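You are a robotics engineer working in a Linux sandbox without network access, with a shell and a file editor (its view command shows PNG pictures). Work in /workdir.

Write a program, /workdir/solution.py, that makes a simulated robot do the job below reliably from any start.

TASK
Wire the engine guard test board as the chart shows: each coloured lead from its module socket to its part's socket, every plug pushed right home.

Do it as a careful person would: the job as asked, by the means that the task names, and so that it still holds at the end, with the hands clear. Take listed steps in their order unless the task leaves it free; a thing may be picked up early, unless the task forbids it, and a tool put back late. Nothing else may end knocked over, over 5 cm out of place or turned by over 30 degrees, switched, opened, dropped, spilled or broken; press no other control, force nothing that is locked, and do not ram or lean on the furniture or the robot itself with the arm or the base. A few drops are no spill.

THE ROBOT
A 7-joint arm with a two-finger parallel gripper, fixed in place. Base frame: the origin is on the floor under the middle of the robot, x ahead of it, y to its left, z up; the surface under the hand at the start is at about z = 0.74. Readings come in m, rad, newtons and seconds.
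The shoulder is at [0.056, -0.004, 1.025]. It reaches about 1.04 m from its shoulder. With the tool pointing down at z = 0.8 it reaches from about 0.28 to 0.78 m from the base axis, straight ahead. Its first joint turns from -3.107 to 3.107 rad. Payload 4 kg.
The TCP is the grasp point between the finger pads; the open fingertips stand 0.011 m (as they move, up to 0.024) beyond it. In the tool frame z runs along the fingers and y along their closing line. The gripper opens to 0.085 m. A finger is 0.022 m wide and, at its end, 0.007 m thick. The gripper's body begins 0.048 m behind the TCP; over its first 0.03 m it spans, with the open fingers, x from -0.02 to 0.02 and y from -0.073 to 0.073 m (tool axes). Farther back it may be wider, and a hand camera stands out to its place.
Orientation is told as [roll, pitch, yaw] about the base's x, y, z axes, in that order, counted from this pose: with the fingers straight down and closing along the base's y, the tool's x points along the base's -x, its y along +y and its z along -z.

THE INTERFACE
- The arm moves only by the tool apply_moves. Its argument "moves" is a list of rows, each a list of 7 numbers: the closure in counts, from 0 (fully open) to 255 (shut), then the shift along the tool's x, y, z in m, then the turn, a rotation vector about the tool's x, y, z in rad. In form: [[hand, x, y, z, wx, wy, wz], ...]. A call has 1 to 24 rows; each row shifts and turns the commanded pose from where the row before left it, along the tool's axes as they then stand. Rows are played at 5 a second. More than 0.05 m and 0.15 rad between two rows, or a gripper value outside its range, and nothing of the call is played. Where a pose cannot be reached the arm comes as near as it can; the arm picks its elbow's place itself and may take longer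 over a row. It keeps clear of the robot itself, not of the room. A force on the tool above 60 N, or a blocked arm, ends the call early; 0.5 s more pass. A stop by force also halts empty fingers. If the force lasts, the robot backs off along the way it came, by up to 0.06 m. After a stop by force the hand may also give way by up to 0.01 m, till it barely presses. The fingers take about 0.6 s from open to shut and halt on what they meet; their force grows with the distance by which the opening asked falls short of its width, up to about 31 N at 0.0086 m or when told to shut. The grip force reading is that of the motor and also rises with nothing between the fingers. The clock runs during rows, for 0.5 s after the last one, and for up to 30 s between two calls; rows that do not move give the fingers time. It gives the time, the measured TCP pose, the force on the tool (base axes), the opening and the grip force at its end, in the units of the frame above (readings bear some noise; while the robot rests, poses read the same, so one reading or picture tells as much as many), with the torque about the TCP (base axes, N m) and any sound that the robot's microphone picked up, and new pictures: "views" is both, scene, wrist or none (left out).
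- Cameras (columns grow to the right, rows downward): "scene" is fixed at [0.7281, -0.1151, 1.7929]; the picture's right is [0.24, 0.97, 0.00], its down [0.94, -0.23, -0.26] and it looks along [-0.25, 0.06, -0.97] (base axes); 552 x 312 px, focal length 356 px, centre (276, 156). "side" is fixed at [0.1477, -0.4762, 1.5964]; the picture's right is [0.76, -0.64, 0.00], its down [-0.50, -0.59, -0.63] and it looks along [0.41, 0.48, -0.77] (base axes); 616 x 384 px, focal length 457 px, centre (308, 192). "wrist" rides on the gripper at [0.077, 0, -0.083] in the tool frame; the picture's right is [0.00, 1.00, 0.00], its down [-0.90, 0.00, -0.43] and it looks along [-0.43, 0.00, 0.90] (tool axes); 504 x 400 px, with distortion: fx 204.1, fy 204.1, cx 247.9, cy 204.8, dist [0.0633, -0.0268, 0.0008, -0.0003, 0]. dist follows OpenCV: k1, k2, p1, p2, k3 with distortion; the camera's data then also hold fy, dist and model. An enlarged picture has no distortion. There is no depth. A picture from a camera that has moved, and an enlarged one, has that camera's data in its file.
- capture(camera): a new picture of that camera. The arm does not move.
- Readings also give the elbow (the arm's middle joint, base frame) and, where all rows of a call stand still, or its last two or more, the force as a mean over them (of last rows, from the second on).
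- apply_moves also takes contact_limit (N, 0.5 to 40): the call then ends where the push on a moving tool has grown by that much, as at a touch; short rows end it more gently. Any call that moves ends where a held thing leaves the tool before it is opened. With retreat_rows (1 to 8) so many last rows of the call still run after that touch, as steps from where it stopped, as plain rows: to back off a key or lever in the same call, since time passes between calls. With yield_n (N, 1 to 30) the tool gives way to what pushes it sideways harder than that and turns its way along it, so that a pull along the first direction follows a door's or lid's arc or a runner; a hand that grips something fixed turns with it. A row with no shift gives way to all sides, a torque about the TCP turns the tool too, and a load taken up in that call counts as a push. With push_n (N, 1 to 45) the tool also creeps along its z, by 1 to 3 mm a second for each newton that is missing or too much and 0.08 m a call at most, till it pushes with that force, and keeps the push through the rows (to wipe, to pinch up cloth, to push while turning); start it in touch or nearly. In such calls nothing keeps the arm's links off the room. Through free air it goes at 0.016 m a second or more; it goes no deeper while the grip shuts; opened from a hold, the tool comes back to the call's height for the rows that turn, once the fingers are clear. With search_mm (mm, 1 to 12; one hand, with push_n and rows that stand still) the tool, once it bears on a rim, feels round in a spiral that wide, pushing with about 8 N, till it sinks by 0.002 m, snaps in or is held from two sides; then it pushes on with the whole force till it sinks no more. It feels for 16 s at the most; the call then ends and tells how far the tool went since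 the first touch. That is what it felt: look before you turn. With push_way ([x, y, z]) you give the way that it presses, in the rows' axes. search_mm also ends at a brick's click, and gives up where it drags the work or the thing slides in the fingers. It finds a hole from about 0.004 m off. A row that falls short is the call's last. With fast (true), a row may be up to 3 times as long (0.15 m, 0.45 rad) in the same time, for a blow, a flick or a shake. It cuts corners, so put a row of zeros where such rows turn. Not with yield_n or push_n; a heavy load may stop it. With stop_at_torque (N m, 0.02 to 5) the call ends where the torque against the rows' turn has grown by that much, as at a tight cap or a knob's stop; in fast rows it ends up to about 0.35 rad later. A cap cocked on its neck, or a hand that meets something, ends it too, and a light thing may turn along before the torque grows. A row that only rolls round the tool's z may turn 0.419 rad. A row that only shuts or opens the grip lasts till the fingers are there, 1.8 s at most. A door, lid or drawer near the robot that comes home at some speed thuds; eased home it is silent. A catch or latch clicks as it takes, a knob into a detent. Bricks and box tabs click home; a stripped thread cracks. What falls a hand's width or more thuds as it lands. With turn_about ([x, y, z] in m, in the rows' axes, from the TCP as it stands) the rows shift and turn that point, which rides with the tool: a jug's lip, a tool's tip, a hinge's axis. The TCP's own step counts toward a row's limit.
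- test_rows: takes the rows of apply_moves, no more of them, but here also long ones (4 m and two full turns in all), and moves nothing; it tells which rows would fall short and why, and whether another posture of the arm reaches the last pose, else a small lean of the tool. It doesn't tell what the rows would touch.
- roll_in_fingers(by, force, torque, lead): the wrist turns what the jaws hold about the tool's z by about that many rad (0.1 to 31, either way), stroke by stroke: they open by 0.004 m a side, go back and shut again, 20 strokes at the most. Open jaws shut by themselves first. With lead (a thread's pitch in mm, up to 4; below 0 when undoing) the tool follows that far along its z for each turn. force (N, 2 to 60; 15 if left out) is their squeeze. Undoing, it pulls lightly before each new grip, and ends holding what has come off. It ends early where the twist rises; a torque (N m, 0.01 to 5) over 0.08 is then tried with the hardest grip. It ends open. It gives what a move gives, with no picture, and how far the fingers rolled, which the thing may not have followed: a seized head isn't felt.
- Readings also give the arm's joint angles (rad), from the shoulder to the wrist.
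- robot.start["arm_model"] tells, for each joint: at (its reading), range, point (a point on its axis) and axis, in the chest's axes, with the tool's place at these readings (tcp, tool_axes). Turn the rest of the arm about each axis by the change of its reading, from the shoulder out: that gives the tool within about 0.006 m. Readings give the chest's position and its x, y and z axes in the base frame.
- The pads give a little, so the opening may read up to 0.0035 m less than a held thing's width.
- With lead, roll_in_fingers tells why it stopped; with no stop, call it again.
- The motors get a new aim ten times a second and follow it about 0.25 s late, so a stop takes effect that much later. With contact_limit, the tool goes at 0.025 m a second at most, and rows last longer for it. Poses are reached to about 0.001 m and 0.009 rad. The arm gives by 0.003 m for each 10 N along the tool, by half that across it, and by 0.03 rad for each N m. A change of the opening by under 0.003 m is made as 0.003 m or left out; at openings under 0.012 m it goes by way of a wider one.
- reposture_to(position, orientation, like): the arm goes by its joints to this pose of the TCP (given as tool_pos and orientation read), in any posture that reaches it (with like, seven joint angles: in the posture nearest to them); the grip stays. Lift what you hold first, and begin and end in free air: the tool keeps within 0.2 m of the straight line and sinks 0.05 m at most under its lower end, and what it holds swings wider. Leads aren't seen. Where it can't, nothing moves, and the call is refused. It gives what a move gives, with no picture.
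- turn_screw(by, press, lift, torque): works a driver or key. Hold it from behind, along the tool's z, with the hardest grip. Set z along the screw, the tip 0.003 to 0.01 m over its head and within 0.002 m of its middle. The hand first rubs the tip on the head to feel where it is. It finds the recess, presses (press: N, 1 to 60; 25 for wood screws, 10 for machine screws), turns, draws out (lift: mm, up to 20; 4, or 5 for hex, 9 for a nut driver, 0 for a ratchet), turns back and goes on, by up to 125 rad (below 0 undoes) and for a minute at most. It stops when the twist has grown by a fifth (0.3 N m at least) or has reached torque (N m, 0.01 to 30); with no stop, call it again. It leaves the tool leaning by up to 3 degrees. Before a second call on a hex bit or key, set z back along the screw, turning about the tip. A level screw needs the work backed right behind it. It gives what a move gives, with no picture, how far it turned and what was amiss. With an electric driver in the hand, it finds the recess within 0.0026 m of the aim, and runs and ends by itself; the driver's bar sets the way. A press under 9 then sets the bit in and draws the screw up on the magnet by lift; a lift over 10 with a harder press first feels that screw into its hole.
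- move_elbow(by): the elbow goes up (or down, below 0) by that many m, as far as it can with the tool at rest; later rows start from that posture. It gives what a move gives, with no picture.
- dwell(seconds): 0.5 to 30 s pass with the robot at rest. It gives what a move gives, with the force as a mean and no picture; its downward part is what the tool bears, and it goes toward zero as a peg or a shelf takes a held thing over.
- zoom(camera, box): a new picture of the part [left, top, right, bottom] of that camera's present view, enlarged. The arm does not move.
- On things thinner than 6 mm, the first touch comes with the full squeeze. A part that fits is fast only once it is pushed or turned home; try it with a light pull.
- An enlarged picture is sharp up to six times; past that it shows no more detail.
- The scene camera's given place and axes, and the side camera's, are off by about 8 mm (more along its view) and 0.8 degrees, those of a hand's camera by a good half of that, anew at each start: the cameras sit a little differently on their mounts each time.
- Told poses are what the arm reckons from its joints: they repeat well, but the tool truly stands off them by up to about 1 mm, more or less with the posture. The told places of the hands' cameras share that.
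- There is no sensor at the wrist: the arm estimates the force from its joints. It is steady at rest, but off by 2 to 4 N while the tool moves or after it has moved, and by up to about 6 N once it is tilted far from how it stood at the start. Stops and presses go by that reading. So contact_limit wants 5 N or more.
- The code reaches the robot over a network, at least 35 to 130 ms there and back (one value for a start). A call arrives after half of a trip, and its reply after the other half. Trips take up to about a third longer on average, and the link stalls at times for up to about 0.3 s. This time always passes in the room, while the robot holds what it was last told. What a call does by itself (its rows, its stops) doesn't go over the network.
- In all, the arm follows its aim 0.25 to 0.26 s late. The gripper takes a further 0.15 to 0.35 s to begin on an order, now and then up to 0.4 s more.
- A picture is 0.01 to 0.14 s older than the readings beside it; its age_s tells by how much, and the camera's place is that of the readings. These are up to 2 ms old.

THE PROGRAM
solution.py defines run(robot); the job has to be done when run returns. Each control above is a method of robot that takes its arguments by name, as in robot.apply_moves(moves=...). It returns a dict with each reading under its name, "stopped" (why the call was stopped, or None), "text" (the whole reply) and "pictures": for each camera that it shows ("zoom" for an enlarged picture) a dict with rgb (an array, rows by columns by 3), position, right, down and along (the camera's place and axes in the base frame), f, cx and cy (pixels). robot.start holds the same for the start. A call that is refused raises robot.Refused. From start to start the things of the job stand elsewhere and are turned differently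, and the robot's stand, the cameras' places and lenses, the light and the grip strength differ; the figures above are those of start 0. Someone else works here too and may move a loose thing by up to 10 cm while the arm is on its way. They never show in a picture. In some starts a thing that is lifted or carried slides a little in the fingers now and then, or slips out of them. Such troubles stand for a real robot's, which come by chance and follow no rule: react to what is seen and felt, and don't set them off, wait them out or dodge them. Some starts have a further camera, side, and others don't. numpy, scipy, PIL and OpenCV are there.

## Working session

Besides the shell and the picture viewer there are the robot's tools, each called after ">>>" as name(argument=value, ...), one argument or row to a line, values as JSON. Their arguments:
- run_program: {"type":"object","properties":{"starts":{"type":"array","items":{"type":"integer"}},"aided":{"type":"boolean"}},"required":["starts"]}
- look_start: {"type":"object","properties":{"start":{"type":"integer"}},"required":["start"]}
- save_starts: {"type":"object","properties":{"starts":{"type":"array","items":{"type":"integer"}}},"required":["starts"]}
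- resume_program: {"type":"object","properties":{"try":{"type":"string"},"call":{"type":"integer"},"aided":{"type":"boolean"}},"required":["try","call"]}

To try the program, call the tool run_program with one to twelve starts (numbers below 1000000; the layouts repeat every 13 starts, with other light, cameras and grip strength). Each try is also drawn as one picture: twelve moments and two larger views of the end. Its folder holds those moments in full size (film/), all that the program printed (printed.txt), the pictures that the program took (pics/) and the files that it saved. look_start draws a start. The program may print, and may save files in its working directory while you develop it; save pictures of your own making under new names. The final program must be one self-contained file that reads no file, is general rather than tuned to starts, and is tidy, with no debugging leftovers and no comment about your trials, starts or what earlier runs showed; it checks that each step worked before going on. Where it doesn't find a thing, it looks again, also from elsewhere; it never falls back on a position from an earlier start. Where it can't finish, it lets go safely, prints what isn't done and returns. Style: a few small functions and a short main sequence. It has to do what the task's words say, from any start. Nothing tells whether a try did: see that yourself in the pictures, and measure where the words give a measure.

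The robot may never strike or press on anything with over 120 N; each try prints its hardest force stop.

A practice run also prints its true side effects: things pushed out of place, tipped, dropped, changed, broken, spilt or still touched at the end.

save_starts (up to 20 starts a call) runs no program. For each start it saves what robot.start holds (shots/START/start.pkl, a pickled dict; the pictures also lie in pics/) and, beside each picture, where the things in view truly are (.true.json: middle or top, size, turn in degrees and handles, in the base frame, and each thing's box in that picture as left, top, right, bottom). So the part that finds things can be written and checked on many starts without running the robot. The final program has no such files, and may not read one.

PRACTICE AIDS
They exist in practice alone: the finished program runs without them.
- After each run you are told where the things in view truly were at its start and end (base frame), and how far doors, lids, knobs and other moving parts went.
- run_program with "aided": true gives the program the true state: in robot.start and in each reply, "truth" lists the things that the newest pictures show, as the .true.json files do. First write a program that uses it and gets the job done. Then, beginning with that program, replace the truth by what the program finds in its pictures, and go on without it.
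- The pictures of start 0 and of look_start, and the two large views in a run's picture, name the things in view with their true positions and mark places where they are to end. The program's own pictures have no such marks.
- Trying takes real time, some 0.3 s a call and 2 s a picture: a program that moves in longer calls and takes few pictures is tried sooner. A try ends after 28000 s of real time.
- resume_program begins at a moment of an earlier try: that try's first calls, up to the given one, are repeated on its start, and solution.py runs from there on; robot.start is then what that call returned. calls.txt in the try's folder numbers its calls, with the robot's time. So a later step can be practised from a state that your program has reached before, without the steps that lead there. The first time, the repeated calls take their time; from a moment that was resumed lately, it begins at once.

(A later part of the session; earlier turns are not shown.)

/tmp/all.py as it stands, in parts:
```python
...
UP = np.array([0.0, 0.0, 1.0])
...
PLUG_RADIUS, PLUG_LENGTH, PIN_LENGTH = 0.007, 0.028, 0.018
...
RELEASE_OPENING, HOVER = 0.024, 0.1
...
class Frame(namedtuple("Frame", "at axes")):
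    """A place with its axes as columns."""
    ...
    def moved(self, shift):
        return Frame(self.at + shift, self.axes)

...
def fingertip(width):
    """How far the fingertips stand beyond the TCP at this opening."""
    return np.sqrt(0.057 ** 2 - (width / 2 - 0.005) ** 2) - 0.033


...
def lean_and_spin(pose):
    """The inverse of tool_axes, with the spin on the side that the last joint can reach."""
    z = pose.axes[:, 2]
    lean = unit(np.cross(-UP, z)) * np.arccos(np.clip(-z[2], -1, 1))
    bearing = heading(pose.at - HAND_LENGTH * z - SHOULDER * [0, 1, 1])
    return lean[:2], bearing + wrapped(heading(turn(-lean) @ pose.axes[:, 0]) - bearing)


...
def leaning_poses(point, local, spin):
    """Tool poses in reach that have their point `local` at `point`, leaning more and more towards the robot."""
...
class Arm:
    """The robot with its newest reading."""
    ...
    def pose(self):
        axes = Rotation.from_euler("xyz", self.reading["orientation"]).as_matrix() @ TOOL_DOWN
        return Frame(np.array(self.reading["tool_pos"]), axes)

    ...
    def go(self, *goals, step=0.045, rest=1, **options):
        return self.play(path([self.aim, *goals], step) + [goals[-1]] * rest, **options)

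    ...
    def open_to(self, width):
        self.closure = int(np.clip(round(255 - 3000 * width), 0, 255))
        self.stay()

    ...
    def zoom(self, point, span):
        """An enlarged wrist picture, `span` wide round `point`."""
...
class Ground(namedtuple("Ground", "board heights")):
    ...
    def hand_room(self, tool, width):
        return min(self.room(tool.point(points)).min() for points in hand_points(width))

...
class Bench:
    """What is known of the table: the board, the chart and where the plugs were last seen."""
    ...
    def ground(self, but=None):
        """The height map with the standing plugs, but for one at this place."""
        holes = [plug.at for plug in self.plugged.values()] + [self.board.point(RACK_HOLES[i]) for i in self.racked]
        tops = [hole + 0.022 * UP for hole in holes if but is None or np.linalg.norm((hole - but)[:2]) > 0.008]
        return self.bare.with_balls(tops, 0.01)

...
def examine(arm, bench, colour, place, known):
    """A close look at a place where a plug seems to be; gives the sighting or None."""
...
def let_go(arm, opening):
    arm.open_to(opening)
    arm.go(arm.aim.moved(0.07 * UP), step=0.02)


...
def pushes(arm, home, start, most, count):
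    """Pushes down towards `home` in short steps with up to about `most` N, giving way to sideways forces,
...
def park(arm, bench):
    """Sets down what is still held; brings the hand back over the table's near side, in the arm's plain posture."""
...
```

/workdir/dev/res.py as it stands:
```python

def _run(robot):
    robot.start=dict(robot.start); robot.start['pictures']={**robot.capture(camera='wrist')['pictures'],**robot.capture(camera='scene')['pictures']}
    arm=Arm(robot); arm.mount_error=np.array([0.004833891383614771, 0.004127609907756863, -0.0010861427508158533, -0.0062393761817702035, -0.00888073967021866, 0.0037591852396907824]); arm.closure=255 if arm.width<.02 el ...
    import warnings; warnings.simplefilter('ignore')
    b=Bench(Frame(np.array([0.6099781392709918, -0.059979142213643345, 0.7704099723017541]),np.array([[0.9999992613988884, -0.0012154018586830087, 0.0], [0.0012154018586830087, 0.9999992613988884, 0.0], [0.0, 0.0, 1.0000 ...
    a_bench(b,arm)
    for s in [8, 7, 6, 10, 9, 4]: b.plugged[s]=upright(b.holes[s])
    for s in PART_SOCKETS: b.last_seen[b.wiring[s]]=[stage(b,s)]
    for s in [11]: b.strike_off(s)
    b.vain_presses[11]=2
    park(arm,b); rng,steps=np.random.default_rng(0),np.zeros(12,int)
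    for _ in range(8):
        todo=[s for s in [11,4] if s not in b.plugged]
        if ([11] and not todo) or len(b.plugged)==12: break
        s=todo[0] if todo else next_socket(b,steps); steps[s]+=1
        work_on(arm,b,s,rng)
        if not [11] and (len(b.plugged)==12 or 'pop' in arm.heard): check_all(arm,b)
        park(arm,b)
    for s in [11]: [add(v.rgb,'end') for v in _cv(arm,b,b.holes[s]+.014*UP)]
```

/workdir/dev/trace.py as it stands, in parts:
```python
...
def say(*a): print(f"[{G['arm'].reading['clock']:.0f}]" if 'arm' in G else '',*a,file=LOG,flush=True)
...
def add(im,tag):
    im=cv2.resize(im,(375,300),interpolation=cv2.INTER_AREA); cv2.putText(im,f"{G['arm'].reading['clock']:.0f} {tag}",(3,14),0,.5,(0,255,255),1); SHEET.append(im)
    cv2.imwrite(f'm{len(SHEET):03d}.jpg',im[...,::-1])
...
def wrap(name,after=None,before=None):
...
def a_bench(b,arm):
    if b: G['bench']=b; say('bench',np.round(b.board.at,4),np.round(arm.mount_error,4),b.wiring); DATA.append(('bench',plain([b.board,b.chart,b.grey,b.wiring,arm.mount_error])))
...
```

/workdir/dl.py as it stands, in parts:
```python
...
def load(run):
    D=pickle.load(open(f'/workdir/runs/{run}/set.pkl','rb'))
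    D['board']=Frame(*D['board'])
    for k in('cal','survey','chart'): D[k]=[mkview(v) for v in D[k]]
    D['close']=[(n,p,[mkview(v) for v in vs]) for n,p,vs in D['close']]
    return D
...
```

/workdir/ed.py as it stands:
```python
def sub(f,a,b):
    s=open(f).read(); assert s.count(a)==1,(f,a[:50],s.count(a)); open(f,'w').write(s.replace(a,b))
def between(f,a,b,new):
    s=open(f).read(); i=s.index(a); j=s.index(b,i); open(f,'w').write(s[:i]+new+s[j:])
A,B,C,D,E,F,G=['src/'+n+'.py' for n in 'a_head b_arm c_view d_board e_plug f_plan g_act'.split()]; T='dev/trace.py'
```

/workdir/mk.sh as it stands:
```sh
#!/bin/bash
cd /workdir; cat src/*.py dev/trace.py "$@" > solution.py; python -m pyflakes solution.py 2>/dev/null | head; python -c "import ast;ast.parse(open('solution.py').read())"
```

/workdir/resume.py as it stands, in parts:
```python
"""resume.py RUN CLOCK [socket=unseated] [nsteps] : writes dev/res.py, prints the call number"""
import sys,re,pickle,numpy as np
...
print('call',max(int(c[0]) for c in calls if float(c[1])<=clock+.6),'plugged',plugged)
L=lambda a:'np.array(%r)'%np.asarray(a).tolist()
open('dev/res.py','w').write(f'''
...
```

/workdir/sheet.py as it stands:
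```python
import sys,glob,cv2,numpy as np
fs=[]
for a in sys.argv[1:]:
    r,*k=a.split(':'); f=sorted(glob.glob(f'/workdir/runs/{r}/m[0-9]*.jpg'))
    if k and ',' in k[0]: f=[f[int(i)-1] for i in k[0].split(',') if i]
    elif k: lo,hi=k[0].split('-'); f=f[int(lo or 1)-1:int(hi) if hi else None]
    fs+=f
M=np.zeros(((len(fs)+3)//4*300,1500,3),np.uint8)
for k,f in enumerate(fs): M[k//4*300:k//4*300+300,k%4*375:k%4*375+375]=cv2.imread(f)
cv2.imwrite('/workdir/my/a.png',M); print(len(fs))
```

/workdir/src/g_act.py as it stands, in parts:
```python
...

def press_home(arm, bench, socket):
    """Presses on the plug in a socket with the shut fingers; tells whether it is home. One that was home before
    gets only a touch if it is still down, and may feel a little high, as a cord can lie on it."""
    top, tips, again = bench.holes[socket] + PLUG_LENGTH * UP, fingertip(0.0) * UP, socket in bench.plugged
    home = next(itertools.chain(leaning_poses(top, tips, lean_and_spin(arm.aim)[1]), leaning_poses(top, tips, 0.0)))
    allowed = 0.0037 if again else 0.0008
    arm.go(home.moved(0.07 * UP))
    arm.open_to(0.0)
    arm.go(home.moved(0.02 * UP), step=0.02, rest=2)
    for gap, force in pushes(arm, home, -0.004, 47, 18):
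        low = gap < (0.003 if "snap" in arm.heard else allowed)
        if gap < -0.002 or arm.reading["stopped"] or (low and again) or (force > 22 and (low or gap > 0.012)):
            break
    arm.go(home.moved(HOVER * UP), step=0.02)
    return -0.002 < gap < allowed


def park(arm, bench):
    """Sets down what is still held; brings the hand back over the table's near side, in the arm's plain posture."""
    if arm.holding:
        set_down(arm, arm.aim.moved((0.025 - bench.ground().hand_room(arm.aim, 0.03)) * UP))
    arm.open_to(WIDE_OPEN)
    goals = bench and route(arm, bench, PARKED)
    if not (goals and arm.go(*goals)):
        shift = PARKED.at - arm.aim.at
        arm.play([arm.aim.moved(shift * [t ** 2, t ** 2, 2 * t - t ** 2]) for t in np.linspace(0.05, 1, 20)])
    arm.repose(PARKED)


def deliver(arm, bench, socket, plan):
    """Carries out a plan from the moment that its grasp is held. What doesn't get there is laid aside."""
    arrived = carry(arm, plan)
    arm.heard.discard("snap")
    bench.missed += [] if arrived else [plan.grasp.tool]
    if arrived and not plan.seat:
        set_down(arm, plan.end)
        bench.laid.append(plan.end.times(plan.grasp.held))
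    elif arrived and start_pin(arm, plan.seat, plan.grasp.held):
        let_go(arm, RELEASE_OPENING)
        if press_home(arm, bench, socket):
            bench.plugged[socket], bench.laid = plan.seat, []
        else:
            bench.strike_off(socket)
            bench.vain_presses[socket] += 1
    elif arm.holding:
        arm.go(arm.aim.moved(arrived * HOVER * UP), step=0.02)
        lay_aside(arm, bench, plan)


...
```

```bash
cd /workdir && export OMP_NUM_THREADS=1 && python - <<'E'
from ed import *
between(G,'def press_home','def park','''def push_in(arm, home):
    """Pushes the held plug on till it snaps in. The pads can slide and so cushion the jolt."""
    start = arm.pose
    for gap, _ in pushes(arm, start, -0.006, 47, 16):
        if "snap" in arm.heard or arm.reading["stopped"] or start.at[2] + gap < home.at[2]:
            break
    arm.go(arm.pose, step=0.004, bearing=True)


def press_home(arm, bench, socket):
    """Presses on the plug in a socket with the shut fingers; tells by a light touch whether it has stayed home.
    One that was home before gets only the touch, and may feel a little high, as a cord can lie on it."""
    top, tips, again = bench.holes[socket] + PLUG_LENGTH * UP, fingertip(0.0) * UP, socket in bench.plugged
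    home = next(itertools.chain(leaning_poses(top, tips, lean_and_spin(arm.aim)[1]), leaning_poses(top, tips, 0.0)))
    allowed = 0.0037 if again else 0.0008

    def is_home():
        arm.go(home.moved(0.02 * UP), step=0.02, rest=2)
        arm.go(home.moved(-0.0035 * UP), step=0.004, rest=2, bearing=True)
        return -0.002 < (arm.pose.at - home.at)[2] < allowed

    arm.go(home.moved(0.07 * UP))
    arm.open_to(0.0)
    done = again and is_home()
    if not done:
        arm.go(home.moved(0.02 * UP), step=0.02, rest=2)
        for gap, force in pushes(arm, home, -0.004, 47, 18):
            if gap < -0.002 or arm.reading["stopped"] or (force > 22 and not 0.003 < gap < 0.012):
                break
        done = is_home()
    arm.go(home.moved(HOVER * UP), step=0.02)
    return done


''')
sub(G,'''        let_go(arm, RELEASE_OPENING)
        if press''','''        push_in(arm, plan.end)
        let_go(arm, RELEASE_OPENING)
        if press''')
s=open(T).read()
s+='''
def a_pi(r,arm,home):
    z=home.at[2]*1000
    say('  push_in','snap' in arm.heard,f"room{1000*G['bench'].ground().hand_room(home,RELEASE_OPENING):.1f}",' '.join(f'{a-z:.1f}/{f}/{l}' for a,f,l in G['trail']))
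wrap('push_in',a_pi)
'''
open(T,'w').write(s)
import pickle,numpy as np
board,chart,grey,wiring,me=pickle.load(open('runs/028_start70/data.pkl','rb'))[0][1]
L=lambda a:'np.array(%r)'%np.asarray(a).tolist()
open('dev/res.py','w').write(f'''
def _run(robot):
    robot.start=dict(robot.start); robot.start['pictures']={{**robot.capture(camera='wrist')['pictures'],**robot.capture(camera='scene')['pictures']}}
    print(robot.start['text'][:400])
    arm=Arm(robot); arm.mount_error={L(me)}; arm.closure=255 if arm.width<.02 else 0
    import warnings; warnings.simplefilter('ignore')
    b=Bench(Frame({L(board[0])},{L(board[1])}),[arm.zoom({L(board[0])},.3)]); b.grey={L(grey)}; b.wiring={wiring}
    a_bench(b,arm); print('gap at resume',arm.pose.at[2]-b.holes[0][2]-PLUG_LENGTH-fingertip(0))
    arm.go(arm.pose.moved(.1*UP),step=.02)
    press_home(arm,b,0); press_home(arm,b,0); press_home(arm,b,2); press_home(arm,b,7)
    park(arm,b)
    examine(arm,b,'yellow',b.holes[0]+.014*UP,[]); [add(v.rgb,'end') for v in G['views']]
''')
E
./mk.sh dev/res.py
```

```text
(no output)
```

>>> resume_program(
  try="028_start70",
  call=1122,
)

```text
start 70: the program ran to its end; ended at 2043 s after 71 calls; force stops 1, the hardest at 60 N; side effects: none; picture: runs/029_start70/film.png
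truly, at the start (base frame, m): green test lead middle [0.575, 0.192, 0.754]; green test plug middle [0.534, 0.147, 0.746], turned -104.0 degrees; green test plug middle [0.647, 0.177, 0.77], turned 90.0 degrees; black test lead middle [0.71, 0.256, 0.752]; black test plug middle [0.689, 0.177, 0.77], turned 90.0 degrees; black test plug middle [0.731, 0.177, 0.77], turned 90.0 degrees; blue test lead middle [0.836, 0.183, 0.756]; blue test plug middle [0.79, 0.144, 0.747], turned -86.0 degrees; blue test plug middle [0.842, 0.223, 0.746], turned 123.0 degrees; yellow test lead middle [0.665, -0.307, 0.761]; yellow test plug middle [0.574, -0.307, 0.747], turned -9.0 degrees; yellow test plug middle [0.671, -0.261, 0.746], turned 78.0 degrees; red test lead middle [0.71, -0.376, 0.752]; red test plug middle [0.689, -0.297, 0.77], turned -90.0 degrees; red test plug middle [0.731, -0.297, 0.77], turned -90.0 degrees; white test lead middle [0.853, -0.367, 0.749]
truly, at the end (base frame, m): green test lead middle [0.508, -0.03, 0.77]; green test plug middle [0.403, -0.039, 0.746], turned -86.0 degrees; green test plug middle [0.645, -0.03, 0.775], turned 156.0 degrees; black test lead middle [0.614, -0.159, 0.779]; black test plug middle [0.645, -0.201, 0.775], turned -162.0 degrees; black test plug middle [0.72, -0.173, 0.775], turned 162.0 degrees; blue test lead middle [0.644, -0.098, 0.793]; blue test plug middle [0.72, -0.129, 0.775], turned 179.0 degrees; blue test plug middle [0.645, -0.09, 0.775], turned -155.0 degrees; yellow test lead middle [0.683, 0.102, 0.773]; yellow test plug middle [0.645, 0.082, 0.775], turned 157.0 degrees; yellow test plug middle [0.72, 0.054, 0.777], turned -165.0 degrees; red test lead middle [0.616, -0.091, 0.78]; red test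 plug middle [0.72, -0.083, 0.775], turned -180.0 degrees; red test plug middle [0.645, -0.146, 0.775], turned -157.0 degrees; white test lead middle [0.639, 0.036, 0.78]
clock: 1942.4
tool_pos: [0.7238, 0.0544, 0.8221]
orientation: [-0.014, -0.019, 0.658]
force: [-7.8, -1.1, 33.0]
mean force: [-7.81, -1.1, 33.06]
wrist_torque: [-0.04, 0.0, -0.05]
gripper_width: 0.0
finger_force: 29.3
joint angles: [0.187, 1.049, 0.291, 0.88, -0.267, 1.222, -2.435]
elbow: [0.4202, 0.0622, 1.233]
joints allow a turn about the tool's z of: [0.698, -5.934]
chest position: [-0.0009, -0
gap at resume 0.0003625897308126326
plugged 0 clock 2043.1
```

```bash
cd /workdir; cut -c1-300 runs/029_start70/log.txt; python sheet.py 029_start70
```

```text
[1942] bench [ 0.7105 -0.06    0.77  ] [-0.0012  0.0011  0.0044 -0.0062 -0.0068  0.0008] ['yellow', 'green', 'white', 'red', 'blue', 'black', 'yellow', 'white', 'green', 'blue', 'red', 'black']
[1964]   press 0 False 20.1/0/1 1.9/8/3 1.9/11/4 1.9/13/4 1.8/17/5 1.8/19/5 1.8/23/7 20.5/0/1 1.8/6/4
[1983]   press 0 False 20.1/0/1 2.0/8/5 2.0/12/5 2.0/14/4 2.0/18/6 1.9/20/7 1.9/23/7 20.6/0/1 1.9/8/4
[2003]   press 2 True 20.3/-1/1 -0.3/6/3 -0.3/9/4 -0.3/12/4 -0.3/16/4 -0.3/18/4 -0.3/22/6 19.9/0/1 -0.3/5/2
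[2023]   press 7 True 19.5/0/2 -0.3/7/2 -0.3/11/4 -0.3/14/5 -0.3/18/5 -0.3/20/3 -0.4/25/6 19.8/1/2 -0.4/6/2
[2043]   examine yellow 15,115,14 4 15,115,2 tilt0 pin-124 slv-166/0 standing
[2043] end
6
```

View /workdir/my/a.png

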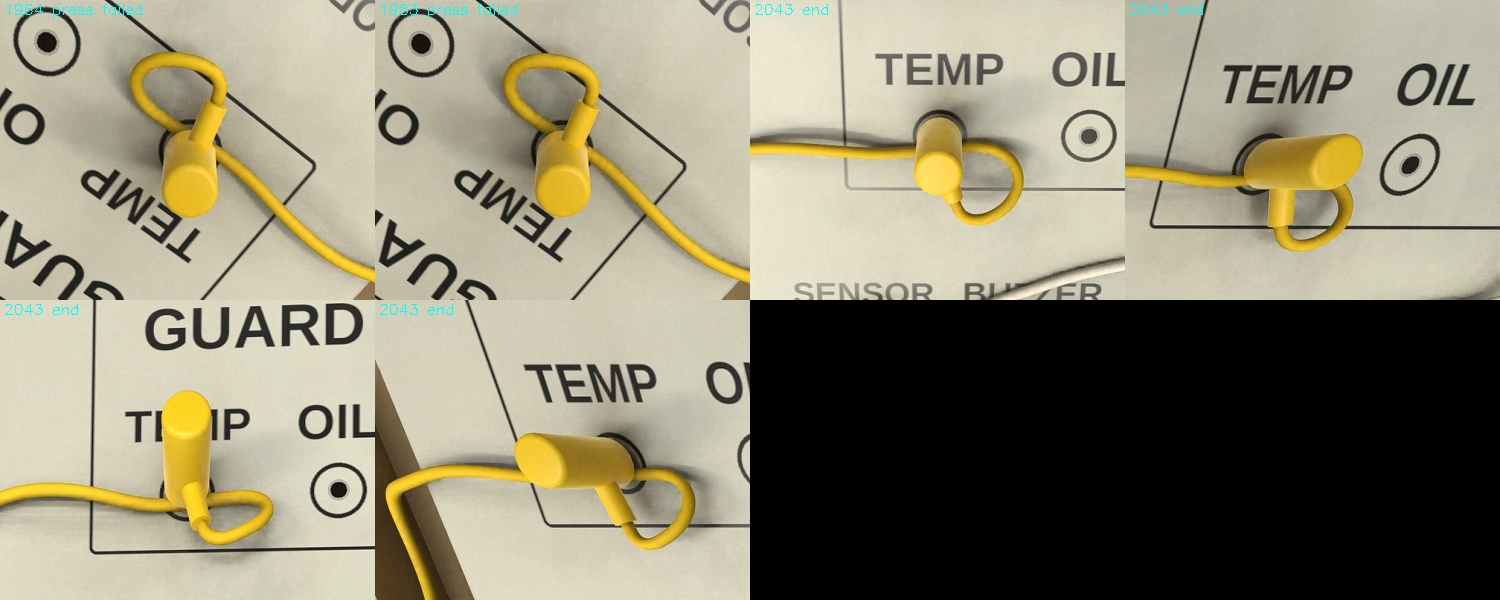

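```bash
cd /workdir && cat > dev/exp.py <<'E'
MOST_STEPS=7
_pi=push_in
def push_in(arm,home):
    _pi(arm,home)
    if 'snap' in arm.heard:
        start=arm.pose; t=[]
        for gap,f in pushes(arm,start,-0.008,56,16):
            t.append(f'{gap*1000:.1f}/{f:.0f}')
            if gap<-0.003 or f>54 or arm.reading['stopped']: break
        say('  slip test',arm.reading['finger_force'],' '.join(t)); arm.go(arm.pose,step=0.004,bearing=True)
E
./mk.sh dev/exp.py
```

```text
(no output)
```

>>> run_program(
  starts=[47,49,50,54,55,57],
  aided=true,
)

```text
start 47: the program ran to its end; ended at 980 s after 549 calls; force stops 0; side effects: none; picture: runs/030_start47/film.png
truly, at the start (base frame, m): green test lead middle [0.517, 0.25, 0.749]; green test plug middle [0.445, 0.205, 0.746], turned -23.0 degrees; green test plug middle [0.547, 0.177, 0.77], turned 90.0 degrees; black test lead middle [0.61, 0.256, 0.751]; black test plug middle [0.589, 0.177, 0.77], turned 90.0 degrees; black test plug middle [0.631, 0.177, 0.77], turned 90.0 degrees; blue test lead middle [0.67, 0.203, 0.762]; blue test plug middle [0.7, 0.139, 0.746], turned 74.0 degrees; blue test plug middle [0.755, 0.241, 0.747], turned -165.0 degrees; yellow test lead middle [0.447, -0.303, 0.749]; yellow test plug middle [0.408, -0.251, 0.746], turned 108.0 degrees; yellow test plug middle [0.547, -0.297, 0.77], turned -90.0 degrees; red test lead middle [0.61, -0.376, 0.752]; red test plug middle [0.589, -0.297, 0.77], turned -90.0 degrees; red test plug middle [0.631, -0.297, 0.77], turned -90.0 degrees; white test lead middle [0.706, -0.307, 0.761]
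truly, at the end (base frame, m): green test lead middle [0.416, 0.005, 0.767]; green test plug middle [0.301, -0.01, 0.746], turned -58.0 degrees; green test plug middle [0.545, -0.03, 0.775], turned 157.0 degrees; black test lead middle [0.421, -0.226, 0.763]; black test plug middle [0.545, -0.202, 0.775], turned -160.0 degrees; black test plug middle [0.318, -0.289, 0.748], turned 55.0 degrees; blue test lead middle [0.294, -0.26, 0.76]; blue test plug middle [0.36, -0.347, 0.75], turned 91.0 degrees; blue test plug middle [0.264, -0.122, 0.748], turned -77.0 degrees; yellow test lead middle [0.414, 0.135, 0.754]; yellow test plug middle [0.304, 0.185, 0.746], turned -111.0 degrees; yellow test plug middle [0.545, 0.082, 0.775], turned 158.0 degrees; red test lead middle [0.407, -0.157, 0.766]; red test plug middle [0.545, -0.146, 0.775], turned -159.0 degrees; red test plug middle [0.289, -0.211, 0.749], turned 44.0 degrees; white test lead middle [0.696, -0.308, 0.76]
Not done: the yellow lead isn't home in its module socket.
Not done: the green lead isn't home in its module socket.
Not done: the white lead isn't home in its module socket.
Not done: the red lead isn't home in its module socket.
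Not done: the blue lead isn't home in its module socket.
Not done: the black lead isn't home in its module socket.
Not done: the white lead isn't home in its part socket.
Not done: the blue lead isn't home in its part socket.
plugged 4 clock 979.9

start 49: the program ran to its end; ended at 1058 s after 653 calls; force stops 1, the hardest at 60 N; side effects: none; picture: runs/030_start49/film.png
truly, at the start (base frame, m): green test lead middle [0.587, 0.198, 0.749]; green test plug middle [0.553, 0.114, 0.747], turned 109.0 degrees; green test plug middle [0.647, 0.127, 0.77], turned 90.0 degrees; black test lead middle [0.745, 0.157, 0.762]; black test plug middle [0.689, 0.127, 0.77], turned 90.0 degrees; black test plug middle [0.743, 0.089, 0.747], turned -95.0 degrees; blue test lead middle [0.857, 0.183, 0.748]; blue test plug middle [0.773, 0.128, 0.77], turned 89.0 degrees; blue test plug middle [0.891, 0.141, 0.746], turned -38.0 degrees; yellow test lead middle [0.575, -0.416, 0.747]; yellow test plug middle [0.547, -0.382, 0.746], turned 142.0 degrees; yellow test plug middle [0.647, -0.347, 0.77], turned -90.0 degrees; red test lead middle [0.71, -0.426, 0.752]; red test plug middle [0.689, -0.347, 0.77], turned -90.0 degrees; red test plug middle [0.731, -0.347, 0.77], turned -90.0 degrees; white test lead middle [0.827, -0.413, 0.755]
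truly, at the end (base frame, m): green test lead middle [0.508, -0.023, 0.762]; green test plug middle [0.366, -0.038, 0.747], turned 24.0 degrees; green test plug middle [0.645, -0.08, 0.775], turned 157.0 degrees; black test lead middle [0.523, -0.33, 0.766]; black test plug middle [0.646, -0.252, 0.775], turned -155.0 degrees; black test plug middle [0.407, -0.343, 0.748], turned -141.0 degrees; blue test lead middle [0.505, -0.188, 0.758]; blue test plug middle [0.645, -0.14, 0.775], turned -156.0 degrees; blue test plug middle [0.394, -0.157, 0.746], turned -105.0 degrees; yellow test lead middle [0.498, 0.049, 0.758]; yellow test plug middle [0.395, 0.101, 0.746], turned -117.0 degrees; yellow test plug middle [0.645, 0.032, 0.775], turned 157.0 degrees; red test lead middle [0.521, -0.255, 0.761]; red test plug middle [0.387, -0.261, 0.748], turned -8.0 degrees; red test plug middle [0.645, -0.196, 0.775], turned -158.0 degrees; white test lead middle [0.521, 0.008, 0.775]
Not done: the yellow lead isn't home in its module socket.
Not done: the green lead isn't home in its module socket.
Not done: the white lead isn't home in its module socket.
Not done: the red lead isn't home in its module socket.
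Not done: the blue lead isn't home in its module socket.
Not done: the black lead isn't home in its module socket.
plugged 6 clock 1058.3

start 50: the program ran to its end; ended at 989 s after 574 calls; force stops 0; side effects: none; picture: runs/030_start50/film.png
truly, at the start (base frame, m): green test lead middle [0.441, 0.118, 0.756]; green test plug middle [0.381, 0.117, 0.747], turned 77.0 degrees; green test plug middle [0.402, 0.014, 0.747], turned 44.0 degrees; black test lead middle [0.644, 0.201, 0.763]; black test plug middle [0.589, 0.177, 0.77], turned 90.0 degrees; black test plug middle [0.641, 0.145, 0.747], turned -90.0 degrees; blue test lead middle [0.67, 0.278, 0.749]; blue test plug middle [0.673, 0.178, 0.77], turned 90.0 degrees; blue test plug middle [0.755, 0.257, 0.747], turned 124.0 degrees; yellow test lead middle [0.526, -0.376, 0.752]; yellow test plug middle [0.505, -0.297, 0.77], turned -90.0 degrees; yellow test plug middle [0.547, -0.297, 0.77], turned -90.0 degrees; red test lead middle [0.61, -0.376, 0.751]; red test plug middle [0.589, -0.297, 0.77], turned -90.0 degrees; red test plug middle [0.631, -0.297, 0.77], turned -91.0 degrees; white test lead middle [0.644, -0.295, 0.768]
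truly, at the end (base frame, m): green test lead middle [0.405, -0.023, 0.77]; green test plug middle [0.28, 0.013, 0.746], turned -57.0 degrees; green test plug middle [0.545, -0.03, 0.775], turned 156.0 degrees; black test lead middle [0.418, -0.22, 0.798]; black test plug middle [0.545, -0.202, 0.775], turned -159.0 degrees; black test plug middle [0.359, -0.185, 0.746], turned 151.0 degrees; blue test lead middle [0.67, 0.278, 0.749]; blue test plug middle [0.673, 0.178, 0.77], turned 92.0 degrees; blue test plug middle [0.755, 0.257, 0.747], turned 124.0 degrees; yellow test lead middle [0.411, 0.106, 0.76]; yellow test plug middle [0.292, 0.174, 0.748], turned -4.0 degrees; yellow test plug middle [0.545, 0.082, 0.775], turned 158.0 degrees; red test lead middle [0.429, -0.19, 0.759]; red test plug middle [0.299, -0.173, 0.747], turned 4.0 degrees; red test plug middle [0.545, -0.146, 0.775], turned -156.0 degrees; white test lead middle [0.373, -0.229, 0.755]
Not done: the yellow lead isn't home in its module socket.
Not done: the green lead isn't home in its module socket.
Not done: the white lead isn't home in its module socket.
Not done: the red lead isn't home in its module socket.
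Not done: the blue lead isn't home in its module socket.
Not done: the black lead isn't home in its module socket.
Not done: the white lead isn't home in its part socket.
Not done: the blue lead isn't home in its part socket.
plugged 4 clock 988.9

start 54: the program ran to its end; ended at 1073 s after 627 calls; force stops 1, the hardest at 60 N; side effects: none; picture: runs/030_start54/film.png
truly, at the start (base frame, m): green test lead middle [0.537, 0.253, 0.751]; green test plug middle [0.487, 0.187, 0.746], turned -35.0 degrees; green test plug middle [0.597, 0.227, 0.77], turned 90.0 degrees; black test lead middle [0.693, 0.255, 0.758]; black test plug middle [0.639, 0.227, 0.77], turned 90.0 degrees; black test plug middle [0.67, 0.189, 0.748], turned -75.0 degrees; blue test lead middle [0.702, 0.266, 0.759]; blue test plug middle [0.709, 0.184, 0.752], turned 93.0 degrees; blue test plug middle [0.765, 0.227, 0.77], turned 90.0 degrees; yellow test lead middle [0.514, -0.285, 0.752]; yellow test plug middle [0.433, -0.301, 0.747], turned -34.0 degrees; yellow test plug middle [0.491, -0.194, 0.746], turned -106.0 degrees; red test lead middle [0.66, -0.326, 0.752]; red test plug middle [0.639, -0.247, 0.77], turned -90.0 degrees; red test plug middle [0.681, -0.247, 0.77], turned -90.0 degrees; white test lead middle [0.771, -0.306, 0.754]
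truly, at the end (base frame, m): green test lead middle [0.456, 0.029, 0.767]; green test plug middle [0.347, 0.016, 0.746], turned -79.0 degrees; green test plug middle [0.595, 0.02, 0.775], turned 161.0 degrees; black test lead middle [0.465, -0.225, 0.765]; black test plug middle [0.595, -0.152, 0.775], turned -159.0 degrees; black test plug middle [0.343, -0.231, 0.747], turned -113.0 degrees; blue test lead middle [0.45, -0.044, 0.777]; blue test plug middle [0.321, -0.073, 0.747], turned -20.0 degrees; blue test plug middle [0.595, -0.04, 0.775], turned -153.0 degrees; yellow test lead middle [0.459, 0.165, 0.761]; yellow test plug middle [0.356, 0.247, 0.75], turned -59.0 degrees; yellow test plug middle [0.595, 0.132, 0.775], turned 156.0 degrees; red test lead middle [0.464, -0.12, 0.758]; red test plug middle [0.595, -0.096, 0.775], turned -156.0 degrees; red test plug middle [0.339, -0.165, 0.747], turned 25.0 degrees; white test lead middle [0.771, -0.306, 0.754]
Not done: the yellow lead isn't home in its module socket.
Not done: the green lead isn't home in its module socket.
Not done: the white lead isn't home in its module socket.
Not done: the red lead isn't home in its module socket.
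Not done: the blue lead isn't home in its module socket.
Not done: the black lead isn't home in its module socket.
Not done: the white lead isn't home in its part socket.
plugged 5 clock 1072.5

start 55: the program ran to its end; ended at 1066 s after 633 calls; force stops 1, the hardest at 61 N; side effects: none; picture: runs/030_start55/film.png
truly, at the start (base frame, m): green test lead middle [0.541, 0.238, 0.749]; green test plug middle [0.466, 0.188, 0.746], turned 17.0 degrees; green test plug middle [0.535, 0.159, 0.77], turned 57.0 degrees; black test lead middle [0.611, 0.197, 0.766]; black test plug middle [0.597, 0.142, 0.747], turned -94.0 degrees; black test plug middle [0.63, 0.14, 0.75], turned 105.0 degrees; blue test lead middle [0.696, 0.137, 0.787]; blue test plug middle [0.71, 0.138, 0.746], turned -71.0 degrees; blue test plug middle [0.759, 0.126, 0.746], turned 146.0 degrees; yellow test lead middle [0.524, -0.389, 0.748]; yellow test plug middle [0.451, -0.334, 0.747], turned -73.0 degrees; yellow test plug middle [0.547, -0.297, 0.77], turned -91.0 degrees; red test lead middle [0.574, -0.327, 0.761]; red test plug middle [0.564, -0.264, 0.746], turned 107.0 degrees; red test plug middle [0.631, -0.297, 0.77], turned -90.0 degrees; white test lead middle [0.687, -0.391, 0.748]
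truly, at the end (base frame, m): green test lead middle [0.41, 0.017, 0.769]; green test plug middle [0.277, 0.011, 0.747], turned -33.0 degrees; green test plug middle [0.545, -0.03, 0.775], turned 157.0 degrees; black test lead middle [0.411, -0.244, 0.778]; black test plug middle [0.321, -0.312, 0.749], turned -144.0 degrees; black test plug middle [0.545, -0.201, 0.775], turned -170.0 degrees; blue test lead middle [0.697, 0.131, 0.786]; blue test plug middle [0.713, 0.134, 0.746], turned -82.0 degrees; blue test plug middle [0.763, 0.127, 0.746], turned 161.0 degrees; yellow test lead middle [0.406, 0.101, 0.759]; yellow test plug middle [0.293, 0.179, 0.747], turned -53.0 degrees; yellow test plug middle [0.545, 0.082, 0.775], turned 157.0 degrees; red test lead middle [0.405, -0.197, 0.78]; red test plug middle [0.295, -0.208, 0.747], turned -109.0 degrees; red test plug middle [0.545, -0.146, 0.775], turned -156.0 degrees; white test lead middle [0.425, 0.097, 0.768]
Not done: the yellow lead isn't home in its module socket.
Not done: the green lead isn't home in its module socket.
Not done: the white lead isn't home in its module socket.
Not done: the red lead isn't home in its module socket.
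Not done: the blue lead isn't home in its module socket.
Not done: the black lead isn't home in its module socket.
Not done: the blue lead isn't home in its part socket.
plugged 5 clock 1065.6

start 57: the program ran to its end; ended at 1026 s after 605 calls; force stops 0; side effects: none; picture: runs/030_start57/film.png
truly, at the start (base frame, m): green test lead middle [0.575, 0.192, 0.754]; green test plug middle [0.534, 0.147, 0.746], turned -104.0 degrees; green test plug middle [0.647, 0.177, 0.77], turned 90.0 degrees; black test lead middle [0.71, 0.256, 0.752]; black test plug middle [0.689, 0.177, 0.77], turned 90.0 degrees; black test plug middle [0.731, 0.177, 0.77], turned 90.0 degrees; blue test lead middle [0.836, 0.183, 0.756]; blue test plug middle [0.79, 0.144, 0.747], turned -86.0 degrees; blue test plug middle [0.842, 0.223, 0.746], turned 123.0 degrees; yellow test lead middle [0.665, -0.307, 0.761]; yellow test plug middle [0.574, -0.307, 0.747], turned -9.0 degrees; yellow test plug middle [0.671, -0.261, 0.746], turned 78.0 degrees; red test lead middle [0.71, -0.376, 0.752]; red test plug middle [0.689, -0.297, 0.77], turned -90.0 degrees; red test plug middle [0.731, -0.297, 0.77], turned -90.0 degrees; white test lead middle [0.853, -0.367, 0.749]
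truly, at the end (base frame, m): green test lead middle [0.506, -0.026, 0.77]; green test plug middle [0.401, -0.031, 0.746], turned -86.0 degrees; green test plug middle [0.645, -0.03, 0.775], turned 158.0 degrees; black test lead middle [0.507, -0.217, 0.762]; black test plug middle [0.381, -0.273, 0.748], turned 34.0 degrees; black test plug middle [0.645, -0.202, 0.775], turned -155.0 degrees; blue test lead middle [0.836, 0.183, 0.756]; blue test plug middle [0.79, 0.144, 0.747], turned -86.0 degrees; blue test plug middle [0.842, 0.223, 0.746], turned 123.0 degrees; yellow test lead middle [0.538, 0.162, 0.775]; yellow test plug middle [0.646, 0.083, 0.775], turned 148.0 degrees; yellow test plug middle [0.426, 0.181, 0.751], turned 171.0 degrees; red test lead middle [0.525, -0.208, 0.76]; red test plug middle [0.391, -0.212, 0.749], turned -11.0 degrees; red test plug middle [0.645, -0.145, 0.775], turned -160.0 degrees; white test lead middle [0.853, -0.367, 0.749]
Not done: the yellow lead isn't home in its module socket.
Not done: the green lead isn't home in its module socket.
Not done: the white lead isn't home in its module socket.
Not done: the red lead isn't home in its module socket.
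Not done: the blue lead isn't home in its module socket.
Not done: the black lead isn't home in its module socket.
Not done: the white lead isn't home in its part socket.
Not done: the blue lead isn't home in its part socket.
plugged 4 clock 1026.3
```

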